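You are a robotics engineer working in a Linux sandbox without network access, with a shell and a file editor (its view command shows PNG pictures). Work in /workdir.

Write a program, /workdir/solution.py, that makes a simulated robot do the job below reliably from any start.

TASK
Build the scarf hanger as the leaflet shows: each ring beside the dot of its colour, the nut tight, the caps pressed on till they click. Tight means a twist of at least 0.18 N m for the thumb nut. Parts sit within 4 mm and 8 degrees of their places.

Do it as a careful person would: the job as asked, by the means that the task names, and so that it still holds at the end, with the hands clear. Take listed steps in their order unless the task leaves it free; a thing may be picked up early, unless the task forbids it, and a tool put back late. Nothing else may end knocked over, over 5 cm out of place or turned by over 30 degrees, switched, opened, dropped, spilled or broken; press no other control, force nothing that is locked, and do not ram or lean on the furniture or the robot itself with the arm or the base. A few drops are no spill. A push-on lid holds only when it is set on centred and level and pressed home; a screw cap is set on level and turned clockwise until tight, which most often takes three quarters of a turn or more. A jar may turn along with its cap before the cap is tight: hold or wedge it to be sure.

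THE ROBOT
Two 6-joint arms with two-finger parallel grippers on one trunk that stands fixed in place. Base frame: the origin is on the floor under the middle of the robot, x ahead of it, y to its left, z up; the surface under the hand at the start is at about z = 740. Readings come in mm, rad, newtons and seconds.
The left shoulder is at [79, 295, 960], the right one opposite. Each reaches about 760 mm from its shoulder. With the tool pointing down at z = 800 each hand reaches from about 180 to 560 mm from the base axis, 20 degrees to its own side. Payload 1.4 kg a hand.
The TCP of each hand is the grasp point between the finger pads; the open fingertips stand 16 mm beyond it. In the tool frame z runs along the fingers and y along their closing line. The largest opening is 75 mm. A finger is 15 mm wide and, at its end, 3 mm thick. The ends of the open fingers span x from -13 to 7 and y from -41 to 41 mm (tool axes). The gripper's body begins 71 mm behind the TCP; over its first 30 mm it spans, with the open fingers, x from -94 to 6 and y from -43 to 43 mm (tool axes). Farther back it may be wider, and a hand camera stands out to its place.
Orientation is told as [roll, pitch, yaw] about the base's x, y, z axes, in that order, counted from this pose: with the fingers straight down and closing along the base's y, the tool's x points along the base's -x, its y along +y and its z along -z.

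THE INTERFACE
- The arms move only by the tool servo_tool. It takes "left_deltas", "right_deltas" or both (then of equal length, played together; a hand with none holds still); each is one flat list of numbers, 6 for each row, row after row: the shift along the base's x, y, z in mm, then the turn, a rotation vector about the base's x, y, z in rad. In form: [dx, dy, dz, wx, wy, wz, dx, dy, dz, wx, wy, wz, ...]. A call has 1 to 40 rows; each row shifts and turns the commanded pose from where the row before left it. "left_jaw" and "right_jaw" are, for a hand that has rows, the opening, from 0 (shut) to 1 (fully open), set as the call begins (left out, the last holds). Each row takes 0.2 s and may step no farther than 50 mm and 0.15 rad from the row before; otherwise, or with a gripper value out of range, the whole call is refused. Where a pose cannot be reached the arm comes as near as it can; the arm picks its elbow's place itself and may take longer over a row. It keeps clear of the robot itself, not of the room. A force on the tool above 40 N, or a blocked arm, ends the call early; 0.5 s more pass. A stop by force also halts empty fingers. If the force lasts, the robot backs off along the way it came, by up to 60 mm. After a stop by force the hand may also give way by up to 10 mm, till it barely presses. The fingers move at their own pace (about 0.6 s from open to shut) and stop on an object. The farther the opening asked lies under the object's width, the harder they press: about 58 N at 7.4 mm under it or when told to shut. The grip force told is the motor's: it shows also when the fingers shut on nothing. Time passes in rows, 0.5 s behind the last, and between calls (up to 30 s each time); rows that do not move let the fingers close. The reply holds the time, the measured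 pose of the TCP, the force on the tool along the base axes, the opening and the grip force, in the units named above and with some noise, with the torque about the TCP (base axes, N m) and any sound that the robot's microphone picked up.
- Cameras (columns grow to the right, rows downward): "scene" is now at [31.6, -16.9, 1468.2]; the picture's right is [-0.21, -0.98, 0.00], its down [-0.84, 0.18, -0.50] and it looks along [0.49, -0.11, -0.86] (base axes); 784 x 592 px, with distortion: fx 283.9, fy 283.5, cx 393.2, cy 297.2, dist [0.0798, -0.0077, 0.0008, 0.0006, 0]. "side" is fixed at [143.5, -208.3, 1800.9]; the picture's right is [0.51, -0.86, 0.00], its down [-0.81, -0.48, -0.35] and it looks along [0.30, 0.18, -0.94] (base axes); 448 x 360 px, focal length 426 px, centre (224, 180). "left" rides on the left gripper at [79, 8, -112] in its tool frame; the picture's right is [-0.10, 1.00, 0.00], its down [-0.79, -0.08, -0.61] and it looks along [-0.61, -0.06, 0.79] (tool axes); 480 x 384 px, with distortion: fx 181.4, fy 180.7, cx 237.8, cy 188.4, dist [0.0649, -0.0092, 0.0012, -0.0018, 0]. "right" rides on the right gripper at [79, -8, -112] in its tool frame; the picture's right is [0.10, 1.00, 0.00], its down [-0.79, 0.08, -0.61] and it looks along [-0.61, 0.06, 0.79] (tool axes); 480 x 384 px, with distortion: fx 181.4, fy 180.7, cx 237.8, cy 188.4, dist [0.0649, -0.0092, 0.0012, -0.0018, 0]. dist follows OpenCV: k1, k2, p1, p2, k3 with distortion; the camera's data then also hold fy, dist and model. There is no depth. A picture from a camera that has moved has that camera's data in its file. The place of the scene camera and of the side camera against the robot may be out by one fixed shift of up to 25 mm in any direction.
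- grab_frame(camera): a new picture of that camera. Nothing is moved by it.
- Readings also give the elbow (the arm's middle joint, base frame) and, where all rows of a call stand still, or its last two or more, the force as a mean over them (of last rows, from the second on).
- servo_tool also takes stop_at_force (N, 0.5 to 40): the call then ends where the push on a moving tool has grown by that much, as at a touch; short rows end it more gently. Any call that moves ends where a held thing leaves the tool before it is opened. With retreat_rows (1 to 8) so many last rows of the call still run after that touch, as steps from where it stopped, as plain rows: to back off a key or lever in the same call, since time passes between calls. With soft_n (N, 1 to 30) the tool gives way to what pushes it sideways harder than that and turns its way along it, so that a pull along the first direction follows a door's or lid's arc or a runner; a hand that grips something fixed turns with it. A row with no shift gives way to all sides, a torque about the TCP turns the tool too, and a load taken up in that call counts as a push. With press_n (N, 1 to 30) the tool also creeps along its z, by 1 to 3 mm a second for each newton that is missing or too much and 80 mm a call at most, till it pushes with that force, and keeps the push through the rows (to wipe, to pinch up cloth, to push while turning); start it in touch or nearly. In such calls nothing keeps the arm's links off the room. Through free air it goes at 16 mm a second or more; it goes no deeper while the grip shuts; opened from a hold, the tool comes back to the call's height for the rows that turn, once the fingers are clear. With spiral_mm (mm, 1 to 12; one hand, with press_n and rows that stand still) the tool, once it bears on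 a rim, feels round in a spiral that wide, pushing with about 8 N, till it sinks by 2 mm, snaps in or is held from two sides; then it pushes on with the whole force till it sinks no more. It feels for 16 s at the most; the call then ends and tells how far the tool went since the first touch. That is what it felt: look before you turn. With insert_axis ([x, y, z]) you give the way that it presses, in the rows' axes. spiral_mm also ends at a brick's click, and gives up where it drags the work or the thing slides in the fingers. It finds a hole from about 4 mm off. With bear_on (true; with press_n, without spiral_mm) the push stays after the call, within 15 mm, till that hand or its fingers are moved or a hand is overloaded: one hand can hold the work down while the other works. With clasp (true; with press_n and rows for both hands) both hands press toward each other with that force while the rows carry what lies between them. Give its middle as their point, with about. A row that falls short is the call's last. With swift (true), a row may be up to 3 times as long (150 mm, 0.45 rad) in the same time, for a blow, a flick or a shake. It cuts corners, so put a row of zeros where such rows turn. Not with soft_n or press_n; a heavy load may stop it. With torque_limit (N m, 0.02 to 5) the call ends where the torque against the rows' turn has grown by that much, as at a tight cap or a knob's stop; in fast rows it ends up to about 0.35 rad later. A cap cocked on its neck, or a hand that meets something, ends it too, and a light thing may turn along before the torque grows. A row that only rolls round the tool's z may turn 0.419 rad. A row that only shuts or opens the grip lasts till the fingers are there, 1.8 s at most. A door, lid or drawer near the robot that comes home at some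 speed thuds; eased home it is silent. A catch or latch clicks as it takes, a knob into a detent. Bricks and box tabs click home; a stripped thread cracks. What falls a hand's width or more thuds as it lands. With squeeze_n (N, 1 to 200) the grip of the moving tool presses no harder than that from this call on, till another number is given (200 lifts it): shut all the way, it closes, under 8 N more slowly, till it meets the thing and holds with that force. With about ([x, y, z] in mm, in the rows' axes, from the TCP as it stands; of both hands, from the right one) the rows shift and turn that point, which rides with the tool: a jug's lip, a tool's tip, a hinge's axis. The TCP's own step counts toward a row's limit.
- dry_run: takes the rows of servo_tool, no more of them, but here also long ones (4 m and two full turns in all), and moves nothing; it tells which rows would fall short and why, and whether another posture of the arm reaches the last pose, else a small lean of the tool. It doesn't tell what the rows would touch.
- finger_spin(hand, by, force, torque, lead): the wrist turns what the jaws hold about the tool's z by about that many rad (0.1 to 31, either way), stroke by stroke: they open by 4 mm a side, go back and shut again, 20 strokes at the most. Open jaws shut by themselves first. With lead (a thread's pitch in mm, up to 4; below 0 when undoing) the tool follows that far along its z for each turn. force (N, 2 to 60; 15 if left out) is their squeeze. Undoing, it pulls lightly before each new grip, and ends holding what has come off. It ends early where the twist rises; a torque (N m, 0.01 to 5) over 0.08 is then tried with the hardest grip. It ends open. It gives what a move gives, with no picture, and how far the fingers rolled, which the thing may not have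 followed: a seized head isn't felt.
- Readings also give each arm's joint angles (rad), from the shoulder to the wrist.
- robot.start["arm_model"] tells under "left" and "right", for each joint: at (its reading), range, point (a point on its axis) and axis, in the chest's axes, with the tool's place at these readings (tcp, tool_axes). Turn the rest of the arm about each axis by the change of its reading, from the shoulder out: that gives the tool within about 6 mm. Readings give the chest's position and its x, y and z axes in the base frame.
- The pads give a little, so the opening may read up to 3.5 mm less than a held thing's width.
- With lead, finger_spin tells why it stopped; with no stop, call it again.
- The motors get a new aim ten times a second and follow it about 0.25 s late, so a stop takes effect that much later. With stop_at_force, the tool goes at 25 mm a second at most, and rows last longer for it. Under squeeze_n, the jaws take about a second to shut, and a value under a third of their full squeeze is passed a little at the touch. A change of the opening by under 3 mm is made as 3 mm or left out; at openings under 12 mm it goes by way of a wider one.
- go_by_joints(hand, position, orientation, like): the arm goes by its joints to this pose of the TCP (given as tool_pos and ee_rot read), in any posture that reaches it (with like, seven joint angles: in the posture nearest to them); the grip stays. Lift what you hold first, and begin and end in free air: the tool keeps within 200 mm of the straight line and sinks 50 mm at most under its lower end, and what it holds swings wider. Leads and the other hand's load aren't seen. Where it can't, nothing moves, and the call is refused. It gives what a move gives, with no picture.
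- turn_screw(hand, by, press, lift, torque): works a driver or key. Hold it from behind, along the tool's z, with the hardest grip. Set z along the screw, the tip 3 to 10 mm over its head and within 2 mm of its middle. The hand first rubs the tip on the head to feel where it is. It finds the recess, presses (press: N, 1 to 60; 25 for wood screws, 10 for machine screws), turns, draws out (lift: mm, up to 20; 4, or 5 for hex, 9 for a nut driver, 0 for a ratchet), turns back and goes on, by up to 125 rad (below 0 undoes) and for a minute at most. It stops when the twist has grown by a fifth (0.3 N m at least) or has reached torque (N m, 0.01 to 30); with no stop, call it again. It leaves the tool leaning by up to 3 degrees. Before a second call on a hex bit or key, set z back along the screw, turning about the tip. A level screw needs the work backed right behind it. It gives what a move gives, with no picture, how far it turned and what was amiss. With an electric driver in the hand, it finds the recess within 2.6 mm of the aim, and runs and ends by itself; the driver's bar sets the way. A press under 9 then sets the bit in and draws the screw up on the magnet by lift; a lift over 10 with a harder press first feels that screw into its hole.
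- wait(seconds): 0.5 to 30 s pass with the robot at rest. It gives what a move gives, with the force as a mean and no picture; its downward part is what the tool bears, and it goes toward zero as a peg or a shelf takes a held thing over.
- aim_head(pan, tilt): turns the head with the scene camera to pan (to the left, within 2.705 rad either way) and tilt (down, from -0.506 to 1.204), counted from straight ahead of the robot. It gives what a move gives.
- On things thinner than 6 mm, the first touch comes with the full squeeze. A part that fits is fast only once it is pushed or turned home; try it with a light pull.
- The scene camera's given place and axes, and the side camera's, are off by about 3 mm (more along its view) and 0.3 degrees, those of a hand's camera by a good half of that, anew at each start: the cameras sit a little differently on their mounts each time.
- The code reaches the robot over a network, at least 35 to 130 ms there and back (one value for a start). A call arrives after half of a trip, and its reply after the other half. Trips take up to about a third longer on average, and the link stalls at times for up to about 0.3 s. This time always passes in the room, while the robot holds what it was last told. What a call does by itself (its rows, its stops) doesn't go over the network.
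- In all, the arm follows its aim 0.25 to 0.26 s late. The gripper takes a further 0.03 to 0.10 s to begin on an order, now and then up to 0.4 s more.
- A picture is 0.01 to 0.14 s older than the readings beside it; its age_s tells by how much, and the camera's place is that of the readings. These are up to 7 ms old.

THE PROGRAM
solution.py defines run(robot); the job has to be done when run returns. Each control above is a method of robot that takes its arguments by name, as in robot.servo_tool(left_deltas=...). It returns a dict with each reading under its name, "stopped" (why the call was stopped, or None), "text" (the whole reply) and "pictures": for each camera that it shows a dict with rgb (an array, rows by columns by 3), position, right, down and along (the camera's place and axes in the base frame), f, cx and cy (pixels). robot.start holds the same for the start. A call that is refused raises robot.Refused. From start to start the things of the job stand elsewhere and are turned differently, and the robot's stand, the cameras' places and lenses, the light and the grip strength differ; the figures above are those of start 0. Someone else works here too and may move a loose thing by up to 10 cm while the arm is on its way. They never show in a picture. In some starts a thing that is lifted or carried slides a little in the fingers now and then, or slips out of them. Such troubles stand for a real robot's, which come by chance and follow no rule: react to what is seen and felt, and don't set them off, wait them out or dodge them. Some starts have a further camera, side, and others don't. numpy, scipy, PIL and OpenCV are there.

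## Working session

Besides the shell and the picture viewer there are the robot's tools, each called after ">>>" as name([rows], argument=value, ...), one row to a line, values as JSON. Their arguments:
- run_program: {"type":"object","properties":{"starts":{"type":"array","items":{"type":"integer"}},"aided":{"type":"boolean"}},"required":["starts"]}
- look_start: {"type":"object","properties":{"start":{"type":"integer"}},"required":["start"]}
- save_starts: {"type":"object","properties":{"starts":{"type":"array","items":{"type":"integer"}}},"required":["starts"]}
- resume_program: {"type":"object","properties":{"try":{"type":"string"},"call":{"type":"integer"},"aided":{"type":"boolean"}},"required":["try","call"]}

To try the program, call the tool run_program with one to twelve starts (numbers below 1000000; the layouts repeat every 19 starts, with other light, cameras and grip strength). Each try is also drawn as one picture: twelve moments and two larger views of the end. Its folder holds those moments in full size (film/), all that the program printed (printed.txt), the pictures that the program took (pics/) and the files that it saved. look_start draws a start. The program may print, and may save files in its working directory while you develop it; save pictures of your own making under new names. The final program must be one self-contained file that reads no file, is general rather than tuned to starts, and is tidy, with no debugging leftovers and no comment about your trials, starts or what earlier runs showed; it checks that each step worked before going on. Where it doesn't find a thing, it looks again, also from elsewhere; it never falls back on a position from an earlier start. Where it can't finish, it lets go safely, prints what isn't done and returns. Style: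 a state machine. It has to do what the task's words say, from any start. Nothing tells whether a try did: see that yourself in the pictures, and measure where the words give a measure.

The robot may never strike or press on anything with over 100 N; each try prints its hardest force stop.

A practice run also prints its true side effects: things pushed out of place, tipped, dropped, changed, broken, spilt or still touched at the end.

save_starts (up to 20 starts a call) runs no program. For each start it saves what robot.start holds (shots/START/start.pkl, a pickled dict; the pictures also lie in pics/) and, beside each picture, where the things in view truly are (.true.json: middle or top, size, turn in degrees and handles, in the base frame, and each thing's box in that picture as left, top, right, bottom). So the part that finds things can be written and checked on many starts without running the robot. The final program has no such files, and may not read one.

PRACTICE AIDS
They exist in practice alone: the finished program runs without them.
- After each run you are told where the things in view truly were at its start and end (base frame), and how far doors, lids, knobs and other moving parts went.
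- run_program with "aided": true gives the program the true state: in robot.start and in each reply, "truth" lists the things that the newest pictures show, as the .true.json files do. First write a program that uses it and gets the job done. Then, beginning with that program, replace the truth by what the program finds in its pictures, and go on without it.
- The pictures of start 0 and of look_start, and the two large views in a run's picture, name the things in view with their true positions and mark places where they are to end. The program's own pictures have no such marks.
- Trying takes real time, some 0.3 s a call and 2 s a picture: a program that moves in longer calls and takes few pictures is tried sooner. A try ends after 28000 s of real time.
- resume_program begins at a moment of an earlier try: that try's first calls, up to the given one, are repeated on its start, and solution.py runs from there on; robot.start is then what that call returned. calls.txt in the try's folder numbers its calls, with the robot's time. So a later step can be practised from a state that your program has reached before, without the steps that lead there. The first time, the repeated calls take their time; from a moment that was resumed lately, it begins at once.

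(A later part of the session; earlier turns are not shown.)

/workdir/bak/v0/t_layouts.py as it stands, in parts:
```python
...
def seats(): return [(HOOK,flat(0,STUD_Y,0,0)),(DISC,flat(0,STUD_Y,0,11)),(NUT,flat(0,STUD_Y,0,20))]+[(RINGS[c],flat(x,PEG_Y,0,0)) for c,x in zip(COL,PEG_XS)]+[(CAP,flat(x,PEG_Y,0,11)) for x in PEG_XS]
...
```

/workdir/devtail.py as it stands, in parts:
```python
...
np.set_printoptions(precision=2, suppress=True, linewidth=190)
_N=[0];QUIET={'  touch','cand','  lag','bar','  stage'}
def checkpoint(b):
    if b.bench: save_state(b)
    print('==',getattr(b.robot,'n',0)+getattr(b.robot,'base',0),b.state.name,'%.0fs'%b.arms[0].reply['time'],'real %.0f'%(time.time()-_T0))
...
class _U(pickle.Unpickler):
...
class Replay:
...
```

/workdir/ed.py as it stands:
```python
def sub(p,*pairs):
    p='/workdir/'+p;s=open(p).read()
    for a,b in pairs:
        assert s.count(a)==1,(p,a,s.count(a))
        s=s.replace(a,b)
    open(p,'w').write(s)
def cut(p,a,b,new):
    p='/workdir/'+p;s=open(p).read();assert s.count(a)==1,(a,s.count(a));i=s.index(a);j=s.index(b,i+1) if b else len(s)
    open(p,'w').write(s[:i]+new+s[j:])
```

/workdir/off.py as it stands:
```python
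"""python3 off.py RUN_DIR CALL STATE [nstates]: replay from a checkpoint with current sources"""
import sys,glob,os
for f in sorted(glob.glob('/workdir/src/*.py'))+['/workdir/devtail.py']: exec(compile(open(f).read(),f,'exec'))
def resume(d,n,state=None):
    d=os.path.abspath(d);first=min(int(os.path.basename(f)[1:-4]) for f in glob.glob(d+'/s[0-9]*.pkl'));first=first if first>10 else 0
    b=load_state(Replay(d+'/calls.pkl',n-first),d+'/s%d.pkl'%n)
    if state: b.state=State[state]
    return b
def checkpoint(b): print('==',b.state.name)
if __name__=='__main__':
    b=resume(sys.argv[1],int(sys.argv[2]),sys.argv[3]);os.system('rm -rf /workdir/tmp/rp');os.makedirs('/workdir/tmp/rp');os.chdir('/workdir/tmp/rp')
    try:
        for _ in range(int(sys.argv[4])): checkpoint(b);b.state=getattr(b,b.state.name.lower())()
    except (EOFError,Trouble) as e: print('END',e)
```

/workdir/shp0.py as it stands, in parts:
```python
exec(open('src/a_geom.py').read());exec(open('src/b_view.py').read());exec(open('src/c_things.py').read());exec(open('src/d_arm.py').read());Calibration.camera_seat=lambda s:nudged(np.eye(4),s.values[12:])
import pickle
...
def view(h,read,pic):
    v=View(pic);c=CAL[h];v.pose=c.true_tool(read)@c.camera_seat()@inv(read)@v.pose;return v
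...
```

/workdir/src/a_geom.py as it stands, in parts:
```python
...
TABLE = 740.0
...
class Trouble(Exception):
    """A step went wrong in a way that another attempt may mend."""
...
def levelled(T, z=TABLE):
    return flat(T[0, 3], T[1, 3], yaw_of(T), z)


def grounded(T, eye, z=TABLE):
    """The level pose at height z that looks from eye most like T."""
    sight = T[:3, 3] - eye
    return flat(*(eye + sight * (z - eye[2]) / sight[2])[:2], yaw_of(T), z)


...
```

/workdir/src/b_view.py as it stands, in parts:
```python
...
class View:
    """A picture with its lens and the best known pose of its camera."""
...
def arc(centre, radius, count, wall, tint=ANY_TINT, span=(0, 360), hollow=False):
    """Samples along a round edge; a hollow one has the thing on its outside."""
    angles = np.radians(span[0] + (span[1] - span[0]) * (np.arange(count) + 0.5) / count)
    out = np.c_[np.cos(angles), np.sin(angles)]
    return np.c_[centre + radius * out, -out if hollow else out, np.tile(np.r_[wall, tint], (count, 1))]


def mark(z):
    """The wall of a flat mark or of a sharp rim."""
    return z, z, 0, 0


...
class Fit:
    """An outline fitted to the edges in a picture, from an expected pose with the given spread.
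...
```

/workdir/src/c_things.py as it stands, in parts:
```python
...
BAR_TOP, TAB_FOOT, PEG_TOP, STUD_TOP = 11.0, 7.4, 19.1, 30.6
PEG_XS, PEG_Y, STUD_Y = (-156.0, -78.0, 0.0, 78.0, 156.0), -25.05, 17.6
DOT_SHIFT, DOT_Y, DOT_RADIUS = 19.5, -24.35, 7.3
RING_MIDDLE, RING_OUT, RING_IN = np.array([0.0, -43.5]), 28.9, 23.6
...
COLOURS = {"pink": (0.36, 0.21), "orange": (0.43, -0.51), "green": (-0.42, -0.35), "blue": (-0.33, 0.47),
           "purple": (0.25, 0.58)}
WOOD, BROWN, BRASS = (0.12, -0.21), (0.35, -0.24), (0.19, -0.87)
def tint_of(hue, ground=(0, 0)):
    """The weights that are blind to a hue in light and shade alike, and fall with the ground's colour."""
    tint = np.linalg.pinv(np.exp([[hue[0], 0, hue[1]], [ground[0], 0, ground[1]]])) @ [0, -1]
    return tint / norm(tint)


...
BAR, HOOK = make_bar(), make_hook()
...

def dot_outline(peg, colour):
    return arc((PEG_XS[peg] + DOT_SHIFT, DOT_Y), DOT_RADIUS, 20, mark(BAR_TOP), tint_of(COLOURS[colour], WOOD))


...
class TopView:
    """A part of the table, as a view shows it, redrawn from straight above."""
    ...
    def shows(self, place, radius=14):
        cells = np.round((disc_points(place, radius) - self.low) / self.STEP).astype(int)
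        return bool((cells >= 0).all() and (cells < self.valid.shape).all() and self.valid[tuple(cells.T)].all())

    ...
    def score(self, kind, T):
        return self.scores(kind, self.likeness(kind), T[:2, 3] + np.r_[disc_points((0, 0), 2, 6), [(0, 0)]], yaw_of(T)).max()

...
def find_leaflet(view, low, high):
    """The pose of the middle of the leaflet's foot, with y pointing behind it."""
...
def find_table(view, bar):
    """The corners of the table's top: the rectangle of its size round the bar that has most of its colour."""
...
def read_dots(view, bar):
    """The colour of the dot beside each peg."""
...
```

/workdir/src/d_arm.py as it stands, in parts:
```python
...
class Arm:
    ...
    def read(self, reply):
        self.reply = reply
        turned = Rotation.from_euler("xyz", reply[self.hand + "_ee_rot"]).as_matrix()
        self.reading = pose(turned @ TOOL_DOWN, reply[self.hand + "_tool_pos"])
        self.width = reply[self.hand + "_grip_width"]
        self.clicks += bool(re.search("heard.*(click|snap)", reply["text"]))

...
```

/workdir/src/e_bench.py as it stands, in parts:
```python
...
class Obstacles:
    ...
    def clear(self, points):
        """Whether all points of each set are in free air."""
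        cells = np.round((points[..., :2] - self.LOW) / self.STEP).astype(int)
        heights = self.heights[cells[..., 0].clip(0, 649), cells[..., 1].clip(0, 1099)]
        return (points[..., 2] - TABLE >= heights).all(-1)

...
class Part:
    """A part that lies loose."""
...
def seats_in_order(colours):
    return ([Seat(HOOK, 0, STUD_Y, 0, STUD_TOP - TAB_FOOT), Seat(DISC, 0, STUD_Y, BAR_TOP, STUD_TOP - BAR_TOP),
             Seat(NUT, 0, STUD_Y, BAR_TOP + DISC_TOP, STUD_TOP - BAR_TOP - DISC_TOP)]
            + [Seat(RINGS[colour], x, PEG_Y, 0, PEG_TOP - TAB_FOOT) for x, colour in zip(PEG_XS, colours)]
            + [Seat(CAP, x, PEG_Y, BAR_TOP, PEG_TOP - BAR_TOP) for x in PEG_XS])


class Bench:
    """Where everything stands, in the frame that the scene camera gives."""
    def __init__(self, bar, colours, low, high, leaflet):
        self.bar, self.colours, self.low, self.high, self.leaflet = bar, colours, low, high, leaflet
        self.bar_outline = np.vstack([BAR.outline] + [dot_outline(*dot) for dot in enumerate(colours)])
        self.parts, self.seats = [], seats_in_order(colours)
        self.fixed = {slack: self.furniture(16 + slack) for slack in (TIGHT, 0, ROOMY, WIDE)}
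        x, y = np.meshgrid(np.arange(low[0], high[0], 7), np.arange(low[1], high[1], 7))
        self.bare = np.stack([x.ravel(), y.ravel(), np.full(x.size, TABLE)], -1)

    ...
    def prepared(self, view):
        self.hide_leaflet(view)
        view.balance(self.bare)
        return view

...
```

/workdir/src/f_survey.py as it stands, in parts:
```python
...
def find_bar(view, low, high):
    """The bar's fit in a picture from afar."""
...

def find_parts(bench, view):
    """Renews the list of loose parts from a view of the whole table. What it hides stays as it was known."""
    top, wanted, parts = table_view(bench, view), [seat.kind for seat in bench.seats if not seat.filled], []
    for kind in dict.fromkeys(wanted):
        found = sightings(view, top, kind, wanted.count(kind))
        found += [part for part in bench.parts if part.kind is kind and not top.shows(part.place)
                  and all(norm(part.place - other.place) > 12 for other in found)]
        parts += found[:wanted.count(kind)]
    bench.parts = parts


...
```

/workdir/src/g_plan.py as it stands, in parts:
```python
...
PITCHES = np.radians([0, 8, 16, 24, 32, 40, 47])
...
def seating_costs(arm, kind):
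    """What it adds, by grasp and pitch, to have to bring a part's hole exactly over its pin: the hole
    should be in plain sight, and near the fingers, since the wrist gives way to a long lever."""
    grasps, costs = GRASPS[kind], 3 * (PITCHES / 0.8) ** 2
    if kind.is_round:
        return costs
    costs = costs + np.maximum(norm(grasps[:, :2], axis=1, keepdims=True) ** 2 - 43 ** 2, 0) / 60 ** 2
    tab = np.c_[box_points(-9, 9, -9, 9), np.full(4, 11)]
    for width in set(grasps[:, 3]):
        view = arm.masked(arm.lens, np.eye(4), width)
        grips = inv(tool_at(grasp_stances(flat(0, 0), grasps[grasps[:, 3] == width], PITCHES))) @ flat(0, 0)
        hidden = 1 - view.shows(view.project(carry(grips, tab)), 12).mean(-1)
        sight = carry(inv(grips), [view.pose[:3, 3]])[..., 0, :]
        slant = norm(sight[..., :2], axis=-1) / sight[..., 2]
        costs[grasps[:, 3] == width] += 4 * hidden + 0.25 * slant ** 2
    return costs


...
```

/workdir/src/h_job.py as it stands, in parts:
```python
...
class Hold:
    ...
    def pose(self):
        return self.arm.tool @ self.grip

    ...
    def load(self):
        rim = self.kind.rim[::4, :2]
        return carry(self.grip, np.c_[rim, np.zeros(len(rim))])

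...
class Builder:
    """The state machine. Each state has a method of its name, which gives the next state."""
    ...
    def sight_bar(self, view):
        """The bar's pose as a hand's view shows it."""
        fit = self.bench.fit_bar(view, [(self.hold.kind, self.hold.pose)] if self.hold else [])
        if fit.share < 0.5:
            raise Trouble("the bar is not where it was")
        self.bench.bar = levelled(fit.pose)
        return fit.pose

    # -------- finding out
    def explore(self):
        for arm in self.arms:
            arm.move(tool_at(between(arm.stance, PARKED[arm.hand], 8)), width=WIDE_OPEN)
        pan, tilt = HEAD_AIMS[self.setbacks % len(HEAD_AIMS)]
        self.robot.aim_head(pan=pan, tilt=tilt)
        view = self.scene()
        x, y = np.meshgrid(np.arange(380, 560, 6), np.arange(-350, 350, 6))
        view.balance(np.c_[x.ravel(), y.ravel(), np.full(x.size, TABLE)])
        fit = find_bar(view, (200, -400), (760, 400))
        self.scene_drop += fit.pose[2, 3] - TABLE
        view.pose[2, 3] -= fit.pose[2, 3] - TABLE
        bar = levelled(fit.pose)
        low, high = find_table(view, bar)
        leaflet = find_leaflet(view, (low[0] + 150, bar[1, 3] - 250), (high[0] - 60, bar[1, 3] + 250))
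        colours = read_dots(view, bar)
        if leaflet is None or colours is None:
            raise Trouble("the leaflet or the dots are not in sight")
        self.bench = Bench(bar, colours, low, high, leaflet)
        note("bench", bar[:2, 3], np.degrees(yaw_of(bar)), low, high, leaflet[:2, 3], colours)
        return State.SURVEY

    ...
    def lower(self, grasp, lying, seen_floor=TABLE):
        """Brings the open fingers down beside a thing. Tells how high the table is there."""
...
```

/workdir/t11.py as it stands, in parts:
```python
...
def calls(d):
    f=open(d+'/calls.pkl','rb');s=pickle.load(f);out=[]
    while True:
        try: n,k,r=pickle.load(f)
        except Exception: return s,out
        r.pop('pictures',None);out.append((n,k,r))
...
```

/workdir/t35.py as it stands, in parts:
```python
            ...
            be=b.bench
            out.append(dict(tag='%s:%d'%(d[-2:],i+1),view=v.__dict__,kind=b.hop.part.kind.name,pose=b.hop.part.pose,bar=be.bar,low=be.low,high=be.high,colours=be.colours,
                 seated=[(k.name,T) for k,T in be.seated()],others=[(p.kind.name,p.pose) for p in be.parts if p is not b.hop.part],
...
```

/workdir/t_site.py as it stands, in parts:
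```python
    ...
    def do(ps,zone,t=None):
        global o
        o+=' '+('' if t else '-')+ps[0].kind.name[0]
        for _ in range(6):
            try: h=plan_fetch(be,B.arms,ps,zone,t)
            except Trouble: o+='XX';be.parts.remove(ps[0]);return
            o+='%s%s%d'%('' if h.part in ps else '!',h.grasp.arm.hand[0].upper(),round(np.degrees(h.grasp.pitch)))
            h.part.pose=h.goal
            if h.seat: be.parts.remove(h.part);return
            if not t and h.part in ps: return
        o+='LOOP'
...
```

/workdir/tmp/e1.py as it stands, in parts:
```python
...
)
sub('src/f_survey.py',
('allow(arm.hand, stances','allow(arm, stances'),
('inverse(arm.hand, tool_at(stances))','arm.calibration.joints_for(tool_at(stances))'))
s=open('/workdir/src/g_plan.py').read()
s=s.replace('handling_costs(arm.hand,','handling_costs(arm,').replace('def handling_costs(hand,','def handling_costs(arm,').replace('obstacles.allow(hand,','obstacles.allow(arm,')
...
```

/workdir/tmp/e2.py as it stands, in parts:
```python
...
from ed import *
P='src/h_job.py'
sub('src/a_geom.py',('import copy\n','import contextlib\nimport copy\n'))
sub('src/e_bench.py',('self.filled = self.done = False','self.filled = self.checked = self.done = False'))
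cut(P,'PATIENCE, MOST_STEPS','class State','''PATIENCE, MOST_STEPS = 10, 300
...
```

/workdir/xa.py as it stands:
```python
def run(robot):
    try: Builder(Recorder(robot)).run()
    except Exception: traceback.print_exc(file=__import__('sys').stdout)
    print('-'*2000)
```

```bash
cd /workdir && python3 - <<'EOF'
from ed import *
sub('src/c_things.py',('''def dot_outline(peg, colour):
    return arc((PEG_XS[peg] + DOT_SHIFT, DOT_Y), DOT_RADIUS, 20, mark(BAR_TOP), tint_of(COLOURS[colour], WOOD))
''','''def dotted_bar(colours):
    """The bar's outline with its coloured dots."""
    dots = [arc((x + DOT_SHIFT, DOT_Y), DOT_RADIUS, 20, mark(BAR_TOP), tint_of(COLOURS[colour], WOOD))
            for x, colour in zip(PEG_XS, colours)]
    return np.vstack([BAR.outline, *dots])
'''))
sub('src/e_bench.py',('''        self.bar, self.colours, self.low, self.high, self.leaflet = bar, colours, low, high, leaflet
        self.bar_outline = np.vstack([BAR.outline] + [dot_outline(*dot) for dot in enumerate(colours)])
        self.parts, self.seats = [], seats_in_order(colours)
''','''        self.bar, self.low, self.high, self.leaflet = bar, low, high, leaflet
        self.bar_outline, self.seats, self.parts = dotted_bar(colours), seats_in_order(colours), []
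'''))
cut('src/h_job.py','        fit = find_bar(view, (200, -400), (760, 400))','        self.bench = Bench(','''        bar = find_bar(view, (200, -400), (760, 400)).pose
        colours = read_dots(view, bar)
        if colours is None:
            raise Trouble("the dots are not in sight")
        bar = Fit(view, dotted_bar(colours), bar, np.array([20, 20, 20, 0.003, 0.003, 0.02]), (3, 2, 1.5, 1.5, 1.5)).pose
        self.scene_drop += bar[2, 3] - TABLE
        view.pose[2, 3] -= bar[2, 3] - TABLE
        bar = levelled(bar)
        low, high = find_table(view, bar)
        leaflet = find_leaflet(view, (low[0] + 150, bar[1, 3] - 250), (high[0] - 60, bar[1, 3] + 250))
        if leaflet is None:
            raise Trouble("the leaflet is not in sight")
''')
sub('src/h_job.py',('''        bench.bar = levelled(fit.pose)
        find_parts(bench, view)
''','''        bench.bar = grounded(fit.pose, view.pose[:3, 3])
        check_rings(bench, view)
        find_parts(bench, view)
'''))
sub('src/f_survey.py',('''def find_parts(''','''def check_rings(bench, view):
    """Reopens the seat of any ring without a cap that a view of the whole table no longer shows there."""
    for seat, cap in zip(bench.seats[3:8], bench.seats[8:]):
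        if seat.done and not cap.filled:
            T = bench.bar @ seat.pose
            top = TopView(view, T[:2, 3] - 90, T[:2, 3] + 90)
            note("ringcheck", float(top.score(seat.kind, T)))
            if top.shows(Part(seat.kind, T).place, RING_OUT) and top.score(seat.kind, T) < 0.2:
                seat.filled = seat.checked = seat.done = False


def find_parts('''))
EOF
sed -i 's/colours=be.colours,//' t35.py
cat > t44.py <<'EOF'
exec(open("/workdir/t11.py").read().split("if __name__")[0])
S=[]
def note(t,*a): S.append(a[0])
for d in sorted(glob.glob('runs/%s_start*'%sys.argv[1])):
    f=open(d+'/calls.pkl','rb');pickle.load(f);C=[]
    while True:
        try: C.append(pickle.load(f))
        except Exception: break
    L=open(d+'/printed.txt').read().split('\n');S.clear()
    for i,l in enumerate(L):
        if l.startswith('==') and 'PLAN' in l and L[i-1].startswith('survey'):
            n=int(l.split()[1]);u=_U(open(d+'/s%d.pkl'%n,'rb'));u.robot=None;_,D=u.load();be=D['bench']
            v=View(C[n-1][2]['pictures']['scene']);v.pose[2,3]-=D['scene_drop'];check_rings(be,be.prepared(v))
    if S: print(d[-2:],len(S),np.sort(S)[:8],np.median(S))
EOF
python3 t44.py 029; sed -i 's/plan_fetch(be,B.arms,ps,zone,t)/plan_fetch(be,B.arms,ps,zone,t,0)/' t_site.py; time python3 t_site.py
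```

```text
40 5 [0.75 0.76 0.77 0.77 0.78] 0.7662941708284267
41 12 [0.67 0.68 0.68 0.68 0.68 0.68 0.68 0.68] 0.6826005122240852
43 29 [0.69 0.69 0.69 0.69 0.71 0.79 0.79 0.8 ] 0.8554601879680858
44 34 [0.48 0.49 0.5  0.5  0.51 0.52 0.54 0.54] 0.7248243373983045
45 30 [0.78 0.78 0.78 0.78 0.78 0.78 0.8  0.81] 0.8748047211590935
47 27 [0.55 0.56 0.57 0.57 0.58 0.64 0.64 0.64] 0.774045607622932
48 29 [0.26 0.3  0.31 0.32 0.32 0.32 0.33 0.35] 0.7937848427716423
49 64 [-0.03 -0.02 -0.02 -0.02 -0.01 -0.01 -0.01 -0.01] 0.4328669800477869
51 29 [0.66 0.67 0.68 0.69 0.69 0.69 0.7  0.7 ] 0.814460039138794
54 27 [0.73 0.74 0.77 0.77 0.77 0.79 0.8  0.8 ] 0.9034890848047593
55 41 [0.53 0.54 0.54 0.55 0.55 0.55 0.56 0.56] 0.7399525502148797
0 [-20,0,2]0 hL24 cL32R0 tL40R0(0.3 r 3.8 40) pR8 oR24R0 gR0 bR0 pR0 cL0 cL0 cL0 cL16 cL0R16 20s
1 -gR0 -pR0 [-60,-70,1]0 hL8 cL32L0 tL0(0.3 r 3.8 40) pR0 oR0 gR0 bR0 pR0 cL0 cL0 cL0 cL0 cL16 17s
2 -tL0 -cL0 hL0R0 cL40L0 tL0(0.3 l 3.8 40) pR0 oR32L0 gL8 bR0L0 pR0L0 cL0 cL0 cL0 cL0 cL0 22s
3 [-20,0,-23]0 hL24R0 cL24 tL16(0.3 r 3.8 40) pR0R8 oR32R8 gR16 bR0L16 pR0L8 cL0R0 cL0R0 cL0R0 cL0 cL0 31s
4 hL24L0 cL32L0 tL0(0.3 l 3.9 40) [40,0,0]0 pR8 oR0 gR8 bR0R8 pR0 cL0 cL0 cL0 cL0 cL0 22s
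5 [10,-35,-19]0 hL24R16R8 cL32 tL0R0(0.3 r 3.8 40) pR8 oR40L0 gR0 bR0 pR0 cL0 cL0 cL24 cL0R16 cL0R16 19s
6 -gR0 [-40,-70,0]0 hL0R32R16 cL0R24 tL24R24(1.5 r 1.8 40) pR32R0 o!R16!R32R47R0 gR0 bR0 pR24R0 cL0 cL0R0 cL0R0 cL0R0 cL32R0 47s
7 [20,0,7]0 hL24L0 cL24 tL24(0.3 l 3.8 40) pR0R0 oR24R0 gR0R0 bR0 pR24L0 cL0 cL0 cL0 cL0 cL0 16s
8 -cL32 [-20,0,-2]0 hL0R8 cL0 tL0(0.3 l 3.8 40) pR0R8 oR24R8 gR0L8 bR0L8 pR0L8 cL0R0 cL16 cL0 cL0 cL0 29s
9 -gR0 -cL0 [-50,0,1]0 hL0L24 cL32R8 tL0(0.3 r 3.8 40) pR8 oR32L0 gR0 bR0 pR0 cL0 cL0 cL0 cL24 cL0R16 20s
10 [-30,0,-9]0 hL0L8 cL0 tL47L0(0.3 r 3.8 40) -gR0 [30,-70,0]0 pR0 oR32R8 gR0 bR0 pR0 cL0 cL0 cL0 cL16 cL0R0 12s
11 hL32R24R8 cL0R0 tL16R0(0.3 r 3.8 40) pR0 oR32L0 gR0 bR0 pR8 cL0 cL0 cL0R0 cL0R0 cL0R0 15s
12 [-10,0,21]0 hL0R0 cL40R0 tL24R0(0.3 r 3.8 40) pR24R8 oR32R8 gR16 bR16 pR0L16 cL0R0 cL0R0 cL0R0 cL0R0 cL0 38s
13 -gR0 [0,-70,4]0 hL0R24R8 cL32 tL24(0.3 r 3.8 40) pR32L0 oR32L0 gR0 bR0 pR8 cL0 cL0 cL0 cL0R16 cL0R16 21s
14 -cL0 [-30,0,0]0 hL0L16 cL0 tL0(0.3 r 3.8 40) pR0 oR16R0 gR0 bR0 pR0 cL0 cL0 cL0 cL0 cL24 18s
15 -pR8 -cL0 [80,-70,-1]0 hL0R0 cL47R0 tL0(0.3 r 3.8 40) pR0R8 oR8 gR8 bR0L8 pR0L8 cL0R0 cL0R0 cL0 cL0 cL0 39s
16 hL24 cL24 tL16(0.3 r 3.7 40) pR0 oR32R0 gR0 bR0 pR0 cL0 cL0 cL0 cL0R0 cL0R0 10s
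17 -cL0 -tL24 -cL0 [60,-35,-4]0 hL8R0 cL0 tL0(0.3 r 3.8 40) pR8 oR24R8 gR0R8 bR8 pR0L8 cL0R0 cL0R0 cL16 cL0 cL24 38s
18 [-20,-35,-13]0 hL0R0 cL40R0 tL0R0(0.3 r 3.8 40) pR47R16 oR32R8 gR8 bR8 pR0R8 cL0R0 cL0R0 cL0R0 cL0R0 cL16 42s
real	8m0.821s
user	7m24.747s
sys	0m28.212s
```

```bash
cd /workdir && python3 - <<'EOF'
from ed import *
sub('src/f_survey.py',('top.score(seat.kind, T) < 0.2','top.score(seat.kind, T) < 0.12'))
sub('src/g_plan.py',('GRASPS[kind], 3 * (PITCHES / 0.8) ** 2','GRASPS[kind], 5 * (PITCHES / 0.8) ** 2'))
sub('devtail.py',("'  stage'}","'  stage','ringcheck'}"))
EOF
cat > t45.py <<'EOF'
exec(open('/workdir/off.py').read().split("if __name__")[0])
import re
d=os.path.abspath(sys.argv[1]);L=open(d+'/printed.txt').read().split('\n');os.system('rm -rf /workdir/tmp/rp');os.makedirs('/workdir/tmp/rp');os.chdir('/workdir/tmp/rp')
b=Builder(Replay(d+'/calls.pkl'))
try:
    for _ in range(6): checkpoint(b);b.state=getattr(b,b.state.name.lower())()
except (EOFError,Trouble) as e: print('END',e)
for st in ('PICK','LAY','MOUNT','TIGHTEN','INSPECT'):
    n=int([l for l in L if l.startswith('==') and st in l][0].split()[1]);b=resume(d,n)
    for s in b.bench.seats: s.sure_depth=3
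    try: checkpoint(b);getattr(b,b.state.name.lower())()
    except (EOFError,Trouble) as e: print('END',e)
EOF
python3 t45.py runs/029_start45 2>&1 | cut -c1-170 | grep -v "^grip\|^slid" | tail -50; python3 build.py xa.py
```

```text
== EXPLORE
bench [346.49  23.22] -98.34 [ 252.49 -476.78] [647.49 457.22] [533.26  -7.61] ['pink', 'orange', 'green', 'blue', 'purple']
== SURVEY
survey n239/0.83 p[346.53  23.22 739.82] r[  0.02   0.12 -98.36] sw-0.08 ['ho', 'cl', 'th', 'pi', 'or', 'gr', 'bl', 'pu', 'ca', 'ca', 'ca', 'ca', 'ca']
== PLAN
== CALIBRATE
calib [0.16] 193 0.84
calib [1.67 1.72] 158 0.92
calib [2.56 1.8  1.35] 210 0.86
calib [2.57 2.17 1.66 2.32] 226 0.85
calib [2.74 2.75 2.32 2.65 3.21] 189 0.89
calib [3.1  2.54 2.72 2.44 4.18 4.65] 187 0.78
calib [4.57 2.46 4.26 3.57 3.95 6.72 4.33] 172 0.87
== PLAN
== CALIBRATE
END diverged at 24 grab_frame servo_tool
== PICK
pick hook n112/0.85 p[506.17 312.61 734.9 ] r[ -0.15   0.19 -48.35] sw0.01 [ 1.18  1.3  -5.1 ]
low [-1.89 -0.68] 1.50 -3.86
shut -1.77 7.10
== LAY
== MOUNT
sight [ 1.37 -0.54 37.96] [ 0.38  0.38 -0.29]
sight [ 0.02  1.25 31.13] [-0.41  0.44  0.2 ]
sight [ 0.12 -0.35 28.63] [-0.41  0.69 -0.11]
sight [ 1.12 -0.94 27.24] [-0.57  0.49 -0.26]
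sight [ 0.26 -0.77 25.53] [-0.35  0.23  0.12]
sight [-0.1  -1.17 22.24] [-0.46 -0.04  0.37]
END diverged at 14 grab_frame servo_tool
== TIGHTEN
low [-2.87 -0.86] 2.80 1.11
END diverged at 16 servo_tool grab_frame
== INSPECT
SEATED hook n91/0.75 p[390.33  17.34 737.83] r[ -0.13   1.47 -94.22] sw-0.02 [ 1.16 -0.29 -1.16  0.    0.02  0.01]
```

>>> run_program(starts=[57,58,59,60,61,63,65,68,69,71,72,75])

```text
start 57: the program ran to its end; ended at 3324 s after 1801 calls; force stops 0; side effects: hanger hook is still touched; picture: runs/030_start57/film.png
truly, at the start (base frame, mm): hanger bar middle [427.0, -64.0, 755.0], turned -92.0 degrees; hanger ring middle [535.0, -438.0, 746.0], turned -108.0 degrees; hanger ring middle [620.0, -326.0, 746.0], turned -138.0 degrees; hanger ring middle [355.0, -356.0, 746.0], turned 175.0 degrees; hanger ring middle [386.0, -475.0, 746.0], turned -160.0 degrees; hanger ring middle [503.0, -322.0, 746.0], turned -73.0 degrees; hanger hook middle [526.0, 339.0, 746.0], turned -13.0 degrees; clamp disc middle [627.0, 311.0, 744.0], turned 93.0 degrees; thumb nut middle [647.0, 221.0, 746.0], turned -97.0 degrees; ring cap middle [432.0, 214.0, 747.0], turned -59.0 degrees; ring cap middle [372.0, 210.0, 747.0], turned 65.0 degrees; ring cap middle [358.0, 253.0, 747.0], turned -59.0 degrees; ring cap middle [406.0, 255.0, 747.0], turned 57.0 degrees; ring cap middle [371.0, 328.0, 747.0], turned -154.0 degrees; lip balm middle [290.0, -675.0, 772.0], turned -90.0 degrees; scarf slide middle [325.0, -750.0, 750.0], turned -90.0 degrees
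truly, at the end (base frame, mm): hanger bar middle [408.0, -98.0, 755.0], turned -91.0 degrees; hanger ring middle [535.0, -438.0, 746.0], turned -108.0 degrees; hanger ring middle [620.0, -326.0, 746.0], turned -138.0 degrees; hanger ring middle [355.0, -356.0, 746.0], turned 175.0 degrees; hanger ring middle [386.0, -475.0, 746.0], turned -160.0 degrees; hanger ring middle [503.0, -322.0, 746.0], turned -73.0 degrees; hanger hook middle [457.0, 285.0, 771.0], turned 6.0 degrees; clamp disc middle [627.0, 311.0, 744.0], turned 93.0 degrees; thumb nut middle [647.0, 221.0, 746.0], turned -97.0 degrees; ring cap middle [432.0, 214.0, 747.0], turned -59.0 degrees; ring cap middle [372.0, 210.0, 747.0], turned 65.0 degrees; ring cap middle [358.0, 253.0, 747.0], turned -59.0 degrees; ring cap middle [406.0, 255.0, 747.0], turned 57.0 degrees; ring cap middle [371.0, 328.0, 747.0], turned -154.0 degrees; rolled undercap middle [210.0, -675.0, 775.0], turned -90.0 degrees; lip balm middle [290.0, -675.0, 772.0], turned -90.0 degrees
 -0.09] 1.67 -1.65
shut 0.09 9.40
grip n33/0.58 p[ 79.34 562.57 738.27] r[-0.04  0.01 55.57] sw0.12 [ 1.88  1.01 -0.07] 9.40
== 1703 LAY 3148s real 2031
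== 1712 SURVEY 3162s real 2039
survey n206/0.72 p[ 401.79 -103.58  739.45] r[  0.03   0.08 -90.61] sw-0.06 ['ho', 'cl', 'th', 'pi', 'or', 'gr', 'bl', 'pu', 'ca', 'ca', 'ca', 'ca', 'ca']
== 1714 PLAN 3169s real 2043
HOP hook left [19.46 83.21 -0.91  7.8 ] 0.00 [453.87 236.19] [442.32 241.12] False 4.08
== 1714 PICK 3169s real 2044
pick hook n73/0.78 p[453.36 238.86 737.08] r[-0.08  0.08  4.72] sw-0.00 [-0.51  2.67 -2.92]
low [0.98 0.28] 1.71 -1.44
shut 0.98 9.00
grip n28/0.58 p[ 75.71 563.26 738.53] r[-0.01  0.02 61.44] sw0.02 [ 1.08  0.46 -0.03] 9.00
== 1726 LAY 3191s real 2055
== 1735 SURVEY 3205s real 2063
survey n203/0.70 p[ 401.89 -103.6   739.32] r[  0.08   0.09 -90.6 ] sw-0.07 ['ho', 'cl', 'th', 'pi', 'or', 'gr', 'bl', 'pu', 'ca', 'ca', 'ca', 'ca', 'ca']
== 1737 PLAN 3212s real 2068
HOP hook left [19.46 83.21 -0.91  7.8 ] 0.00 [453.08 236.52] [442.32 241.12] False 4.08
== 1737 PICK 3212s real 2068
pick hook n69/0.72 p[452.26 239.07 736.84] r[-0.02  0.09  4.02] sw0.03 [-0.82  2.55 -3.16]
low [-3.05  0.31] 1.55 -1.60
shut 0.02 9.20
grip n42/0.74 p[ 70.33 561.93 738.33] r[-0.05  0.02 56.36] sw0.11 [ 1.04  1.01 -0.08] 9.20
== 1751 LAY 3235s real 2080
== 1759 SURVEY 3248s real 2087
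survey n208/0.72 p[ 401.86 -103.6   739.39] r[  0.09   0.05 -90.62] sw-0.07 ['ho', 'cl', 'th', 'pi', 'or', 'gr', 'bl', 'pu', 'ca', 'ca', 'ca', 'ca', 'ca']
== 1761 PLAN 3255s real 2092
HOP hook left [19.46 83.21 -0.91  7.8 ] 0.00 [452.3  235.55] [442.32 241.12] False 4.08
== 1761 PICK 3255s real 2093
pick hook n74/0.76 p[450.83 238.12 736.77] r[-0.05  0.1   2.6 ] sw0.06 [-1.47  2.57 -3.23]
low [-2.87 -0.22] 2.06 -1.55
shut 1.49 8.80
grip n35/0.61 p[ 57.68 562.65 738.41] r[-0.04  0.03 56.86] sw0.12 [ 0.56  0.86 -0.05] 8.80
== 1775 LAY 3278s real 2105
== 1784 SURVEY 3292s real 2113
survey n207/0.72 p[ 401.91 -103.64  739.31] r[  0.12   0.04 -90.63] sw-0.08 ['ho', 'cl', 'th', 'pi', 'or', 'gr', 'bl', 'pu', 'ca', 'ca', 'ca', 'ca', 'ca']
== 1786 PLAN 3299s real 2117
HOP hook left [19.46 83.21 -0.91  7.8 ] 0.00 [450.5  236.25] [442.32 241.12] False 4.08
== 1786 PICK 3299s real 2118
pick hook n77/0.74 p[449.79 238.84 736.75] r[0.   0.12 2.7 ] sw0.00 [-0.71  2.6  -3.25]
low [-2.8 -0.3] 1.61 -1.68
shut 0.40 9.40
grip n32/0.64 p[ 58.27 562.08 738.28] r[-0.04  0.02 58.39] sw0.06 [ 1.22  0.79 -0.05] 9.40
== 1800 LAY 3322s real 2130
WATCHDOG

start 58: the program ran to its end; ended at 1379 s after 731 calls; force stops 0; side effects: none; picture: runs/030_start58/film.png
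truly, at the start (base frame, mm): hanger bar middle [433.0, 63.0, 755.0], turned -92.0 degrees; hanger ring middle [450.0, -352.0, 746.0], turned 53.0 degrees; hanger ring middle [554.0, -280.0, 746.0], turned 15.0 degrees; hanger ring middle [296.0, -163.0, 746.0], turned 124.0 degrees; hanger ring middle [342.0, -327.0, 746.0], turned -93.0 degrees; hanger ring middle [407.0, -196.0, 746.0], turned -89.0 degrees; hanger hook middle [403.0, 412.0, 746.0], turned 76.0 degrees; clamp disc middle [517.0, 316.0, 744.0], turned 90.0 degrees; thumb nut middle [469.0, 318.0, 746.0], turned 89.0 degrees; ring cap middle [341.0, 258.0, 747.0], turned 46.0 degrees; ring cap middle [333.0, 330.0, 747.0], turned 10.0 degrees; ring cap middle [306.0, 220.0, 747.0], turned 83.0 degrees; ring cap middle [405.0, 301.0, 747.0], turned -99.0 degrees; ring cap middle [289.0, 462.0, 747.0], turned 139.0 degrees; leaflet middle [577.0, 62.0, 888.0], turned -88.0 degrees; red tape gun middle [174.0, 634.0, 769.0], turned 10.0 degrees
truly, at the end (base frame, mm): hanger bar middle [387.0, -5.0, 756.0], turned -96.0 degrees; hanger ring middle [348.0, 157.0, 746.0], turned -98.0 degrees; hanger ring middle [339.0, 80.0, 746.0], turned -98.0 degrees; hanger ring middle [331.0, 2.0, 746.0], turned -98.0 degrees; hanger ring middle [322.0, -76.0, 746.0], turned -97.0 degrees; hanger ring middle [313.0, -153.0, 746.0], turned -98.0 degrees; hanger hook middle [447.0, -11.0, 746.0], turned -95.0 degrees; clamp disc middle [404.0, -8.0, 756.0], turned 113.0 degrees; thumb nut middle [404.0, -7.0, 766.0], turned 63.0 degrees; ring cap middle [345.0, -158.0, 758.0], turned 47.0 degrees; ring cap middle [353.0, -80.0, 758.0], turned 9.0 degrees; ring cap middle [362.0, -3.0, 758.0], turned 82.0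 degrees; ring cap middle [378.0, 152.0, 758.0], turned -99.0 degrees; ring cap middle [370.0, 75.0, 758.0], turned 141.0 degrees; lip balm middle [240.0, -575.0, 772.0], turned -90.0 degrees; rolled undercap middle [160.0, -575.0, 775.0], turned -90.0 degrees
sight [-1.79  1.01  3.71] [ 0.93  0.12 -0.  ]
SUNK 0 4.39 [-1.79  1.01] 0.87 [0. 0.]
DEPTH 4.39 [-1.79  1.01] 0.87
  press 16.05 2.79 7.60
  press 15.55 5.60 12.10
  press 15.24 6.66 16.80
  press 15.02 8.41 21.60
  press 14.69 9.24 26.30
  press 14.29 10.24 30.90
  TEXT 725 heard: snap
  press 13.41 11.11 35.00
== 728 SURVEY 1368s real 1103
survey n124/0.87 p[383.38   5.   739.07] r[  0.2   -0.2  -96.29] sw-0.01 []
== 731 PLAN 1379s real 1109
== 731 FINISH 1379s real 1109
The hanger is built.
--------------------------------------------------------------------------------------------------------------------------------------------------------------------------------------------------------------------------------------------------------------------------------------------------------------------------------------------------------------------------------------------------------------------------------------------------------------------------------------------------------------------------------------------------------------------------------------------------------------------------------------------------------------------------------------------------------------------------------------------------------------------------------------------------------------------------------------------------------------------------------------------------------------------------------------------------------------------------------------------------------------------------------------------------------------------------------------------------------------------------------------------------------------------------------------------------------------------------------------------------------------------------------------------------------------------------------------------------------------------------------------------------------------------------------------------------------------------------------------------------------------------------------------------------------------------------------------------------------------------------------------------------------------------------------------------------------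------------------------------------------------------------------------------------------------------------------------------------------------------------------------------------------------------------------------------------------------------------------------------------------------------------------------------------------------------------------------

start 59: the program ran to its end; ended at 1652 s after 854 calls; force stops 0; side effects: none; picture: runs/030_start59/film.png
truly, at the start (base frame, mm): hanger bar middle [352.0, 105.0, 755.0], turned 91.0 degrees; hanger ring middle [370.0, -418.0, 746.0], turned -94.0 degrees; hanger ring middle [564.0, -240.0, 746.0], turned 41.0 degrees; hanger ring middle [320.0, -160.0, 746.0], turned 75.0 degrees; hanger ring middle [333.0, -279.0, 746.0], turned -59.0 degrees; hanger ring middle [446.0, -250.0, 746.0], turned -80.0 degrees; hanger hook middle [458.0, 406.0, 746.0], turned -39.0 degrees; clamp disc middle [593.0, 389.0, 744.0], turned 30.0 degrees; thumb nut middle [457.0, 170.0, 746.0], turned 168.0 degrees; ring cap middle [278.0, 211.0, 747.0], turned 96.0 degrees; ring cap middle [456.0, 280.0, 747.0], turned 51.0 degrees; ring cap middle [312.0, 420.0, 747.0], turned 150.0 degrees; ring cap middle [310.0, 358.0, 747.0], turned -148.0 degrees; ring cap middle [361.0, 411.0, 747.0], turned -171.0 degrees; lip balm middle [240.0, -575.0, 772.0], turned -90.0 degrees; rolled undercap middle [160.0, -575.0, 775.0], turned -90.0 degrees
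truly, at the end (base frame, mm): hanger bar middle [366.0, 103.0, 756.0], turned 82.0 degrees; hanger ring middle [401.0, -58.0, 746.0], turned 84.0 degrees; hanger ring middle [412.0, 19.0, 746.0], turned 83.0 degrees; hanger ring middle [422.0, 96.0, 746.0], turned 84.0 degrees; hanger ring middle [433.0, 173.0, 746.0], turned 83.0 degrees; hanger ring middle [444.0, 251.0, 746.0], turned 83.0 degrees; hanger hook middle [306.0, 111.0, 746.0], turned 83.0 degrees; clamp disc middle [348.0, 106.0, 756.0], turned -60.0 degrees; thumb nut middle [349.0, 105.0, 766.0], turned 125.0 degrees; ring cap middle [413.0, 254.0, 758.0], turned 95.0 degrees; ring cap middle [402.0, 177.0, 758.0], turned 15.0 degrees; ring cap middle [381.0, 22.0, 758.0], turned 149.0 degrees; ring cap middle [392.0, 99.0, 758.0], turned -149.0 degrees; ring cap middle [370.0, -55.0, 758.0], turned -172.0 degrees; lip balm middle [240.0, -575.0, 772.0], turned -90.0 degrees; rolled undercap middle [160.0, -575.0, 775.0], turned -90.0 degrees
29] r[  1.89  -0.36 114.06] sw0.13 [ 0.04 -0.04  0.01] 15.70
slid [ 0.23 -0.03 -0.01] [-0.01  1.01  0.  ]
sight [ 0.52 -0.45  2.66] [ 1.67 -0.28  0.  ]
SUNK 0 5.44 [ 0.52 -0.45] 0.57 [0. 0.]
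DEPTH 5.44 [ 0.52 -0.45] 0.57
  press 13.39 3.33 3.50
  press 12.97 6.26 8.20
  TEXT 849 heard: snap
  press 11.17 8.32 11.50
== 852 SURVEY 1644s real 1320
survey n116/0.98 p[362.17  92.39 738.84] r[-0.06  0.11 82.12] sw-0.02 []
== 854 PLAN 1652s real 1324
== 854 FINISH 1652s real 1324
The hanger is built.
--------------------------------------------------------------------------------------------------------------------------------------------------------------------------------------------------------------------------------------------------------------------------------------------------------------------------------------------------------------------------------------------------------------------------------------------------------------------------------------------------------------------------------------------------------------------------------------------------------------------------------------------------------------------------------------------------------------------------------------------------------------------------------------------------------------------------------------------------------------------------------------------------------------------------------------------------------------------------------------------------------------------------------------------------------------------------------------------------------------------------------------------------------------------------------------------------------------------------------------------------------------------------------------------------------------------------------------------------------------------------------------------------------------------------------------------------------------------------------------------------------------------------------------------------------------------------------------------------------------------------------------------------------------------------------------------------------------------------------------------------------------------------------------------------------------------------------------------------------------------------------------------------------------------------------------------------------------------------------------------------------------------------------------------------------------------------------

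start 60: the program ran to its end; ended at 1336 s after 634 calls; force stops 0; side effects: hanger bar on the floor; hanger ring pink on the floor; hanger hook on the floor; hanger disc on the floor; hanger nut on the floor; picture: runs/030_start60/film.png
truly, at the start (base frame, mm): hanger bar middle [497.0, -48.0, 755.0], turned 113.0 degrees; hanger ring middle [586.0, -444.0, 746.0], turned -151.0 degrees; hanger ring middle [671.0, -344.0, 746.0], turned -98.0 degrees; hanger ring middle [443.0, -344.0, 746.0], turned 2.0 degrees; hanger ring middle [459.0, -489.0, 746.0], turned -123.0 degrees; hanger ring middle [563.0, -303.0, 746.0], turned -89.0 degrees; hanger hook middle [494.0, 357.0, 746.0], turned 6.0 degrees; clamp disc middle [636.0, 277.0, 744.0], turned 119.0 degrees; thumb nut middle [582.0, 246.0, 746.0], turned 92.0 degrees; ring cap middle [405.0, 237.0, 747.0], turned -98.0 degrees; ring cap middle [443.0, 178.0, 747.0], turned 104.0 degrees; ring cap middle [461.0, 252.0, 747.0], turned -88.0 degrees; ring cap middle [388.0, 299.0, 747.0], turned 87.0 degrees; ring cap middle [384.0, 364.0, 747.0], turned 90.0 degrees; rolled undercap middle [260.0, -675.0, 775.0], turned -90.0 degrees; lip balm middle [340.0, -675.0, 772.0], turned -90.0 degrees
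truly, at the end (base frame, mm): hanger bar middle [222.0, -455.0, 16.0], turned -97.0 degrees; hanger ring middle [184.0, -292.0, 6.0], turned -98.0 degrees; hanger ring middle [350.0, -409.0, 746.0], turned 58.0 degrees; hanger ring middle [402.0, -104.0, 746.0], turned 178.0 degrees; hanger ring middle [409.0, -17.0, 746.0], turned -158.0 degrees; hanger ring middle [481.0, -45.0, 746.0], turned -85.0 degrees; hanger hook middle [283.0, -461.0, 6.0], turned -96.0 degrees; clamp disc middle [240.0, -456.0, 16.0], turned -79.0 degrees; thumb nut middle [239.0, -457.0, 26.0], turned -140.0 degrees; ring cap middle [405.0, 237.0, 747.0], turned -98.0 degrees; ring cap middle [443.0, 178.0, 747.0], turned 104.0 degrees; ring cap middle [461.0, 252.0, 747.0], turned -88.0 degrees; ring cap middle [388.0, 299.0, 747.0], turned 87.0 degrees; ring cap middle [384.0, 364.0, 747.0], turned 90.0 degrees; red tape gun middle [274.0, 534.0, 769.0], turned 10.0 degrees; perfume roller middle [180.0, -675.0, 774.0], turned -90.0 degrees
truly, parts that move: brown carton right wall turns from 90 (shut) to 0 (open) degrees: 2 at the start, 2 to 2 on the way, 2 at the end
find the bar and the loose parts again: the bar is not in sight.
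== 632 RECOVER 1325s real 1023
== 632 SURVEY 1325s real 1023
Trying to find the bar and the loose parts again: the bar is not in sight.
== 633 RECOVER 1325s real 1027
== 633 SURVEY 1325s real 1027
Trying to find the bar and the loose parts again: the bar is not in sight.
== 634 RECOVER 1325s real 1030
== 634 SURVEY 1325s real 1030
== 634 FINISH 1325s real 1030
Not done: green ring, blue ring, purple ring, cap, cap, cap, cap, cap.
----------------------------------------------------------------------------------------------------------------------------------------------------------------------------------------------------------------------------------------------------------------------------------------------------------------------------------------------------------------------------------------------------------------------------------------------------------------------------------------------------------------------------------------------------------------------------------------------------------------------------------------------------------------------------------------------------------------------------------------------------------------------------------------------------------------------------------------------------------------------------------------------------------------------------------------------------------------------------------------------------------------------------------------------------------------------------------------------------------------------------------------------------------------------------------------------------------------------------------------------------------------------------------------------------------------------------------------------------------------------------------------------------------------------------------------------------------------------------------------------------------------------------------------------------------------------------------------------------------------------------------------------------------------------------------------------------------------------------------------------------------------------------------------------------------------------------------------------------------------------------------------------------------------------------------------------------------------------------------------------------------------------------------------------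----------------------------------

start 61: the program ran to its end; ended at 1383 s after 764 calls; force stops 0; side effects: none; picture: runs/030_start61/film.png
truly, at the start (base frame, mm): hanger bar middle [300.0, 2.0, 755.0], turned -90.0 degrees; hanger ring middle [409.0, -441.0, 746.0], turned -98.0 degrees; hanger ring middle [514.0, -327.0, 746.0], turned -66.0 degrees; hanger ring middle [307.0, -310.0, 746.0], turned 8.0 degrees; hanger ring middle [241.0, -430.0, 746.0], turned -9.0 degrees; hanger ring middle [401.0, -306.0, 746.0], turned 173.0 degrees; hanger hook middle [483.0, 387.0, 746.0], turned -67.0 degrees; clamp disc middle [485.0, 269.0, 744.0], turned -32.0 degrees; thumb nut middle [410.0, 89.0, 746.0], turned 44.0 degrees; ring cap middle [310.0, 300.0, 747.0], turned -158.0 degrees; ring cap middle [250.0, 280.0, 747.0], turned -122.0 degrees; ring cap middle [262.0, 357.0, 747.0], turned 88.0 degrees; ring cap middle [370.0, 230.0, 747.0], turned -27.0 degrees; ring cap middle [349.0, 353.0, 747.0], turned 45.0 degrees; scarf slide middle [225.0, -700.0, 750.0], turned -90.0 degrees; leaflet middle [528.0, 2.0, 888.0], turned -90.0 degrees
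truly, at the end (base frame, mm): hanger bar middle [339.0, -3.0, 756.0], turned -94.0 degrees; hanger ring middle [294.0, 158.0, 746.0], turned -94.0 degrees; hanger ring middle [288.0, 80.0, 746.0], turned -94.0 degrees; hanger ring middle [282.0, 2.0, 746.0], turned -95.0 degrees; hanger ring middle [277.0, -76.0, 746.0], turned -95.0 degrees; hanger ring middle [271.0, -153.0, 746.0], turned -96.0 degrees; hanger hook middle [399.0, -6.0, 746.0], turned -93.0 degrees; clamp disc middle [356.0, -4.0, 756.0], turned -30.0 degrees; thumb nut middle [357.0, -4.0, 766.0], turned 19.0 degrees; ring cap middle [314.0, -1.0, 758.0], turned -156.0 degrees; ring cap middle [325.0, 155.0, 758.0], turned -120.0 degrees; ring cap middle [320.0, 77.0, 758.0], turned 89.0 degrees; ring cap middle [302.0, -156.0, 758.0], turned -36.0 degrees; ring cap middle [308.0, -79.0, 758.0], turned 47.0 degrees; lip balm middle [190.0, -625.0, 772.0], turned -90.0 degrees; red tape gun middle [124.0, 584.0, 769.0], turned 10.0 degrees
29 0.  ]
sight [-0.08 -0.28  1.47] [-0.49  0.95  0.  ]
RUBBED 6.63 [-0.08 -0.28] -0.61
DEPTH 6.63 [-0.08 -0.28] -0.61
  press 15.14 2.12 3.70
  press 15.03 4.38 8.60
  press 14.84 4.70 13.40
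  press 14.53 6.67 18.10
  press 14.21 8.64 22.80
  press 13.99 8.07 27.60
  TEXT 758 heard: snap
  press 12.89 9.90 31.50
== 761 SURVEY 1373s real 1133
survey n142/0.93 p[329.63  -3.06 739.75] r[  0.13  -0.22 -94.03] sw-0.03 []
== 764 PLAN 1383s real 1140
== 764 FINISH 1383s real 1140
The hanger is built.
--------------------------------------------------------------------------------------------------------------------------------------------------------------------------------------------------------------------------------------------------------------------------------------------------------------------------------------------------------------------------------------------------------------------------------------------------------------------------------------------------------------------------------------------------------------------------------------------------------------------------------------------------------------------------------------------------------------------------------------------------------------------------------------------------------------------------------------------------------------------------------------------------------------------------------------------------------------------------------------------------------------------------------------------------------------------------------------------------------------------------------------------------------------------------------------------------------------------------------------------------------------------------------------------------------------------------------------------------------------------------------------------------------------------------------------------------------------------------------------------------------------------------------------------------------------------------------------------------------------------------------------------------------------------------------------------------------------------------------------------------------------------------------------------------------------------------------------------------------------------------------------------------------------------------------------------------------------------------------------------------------------------------------------------------------------------------------

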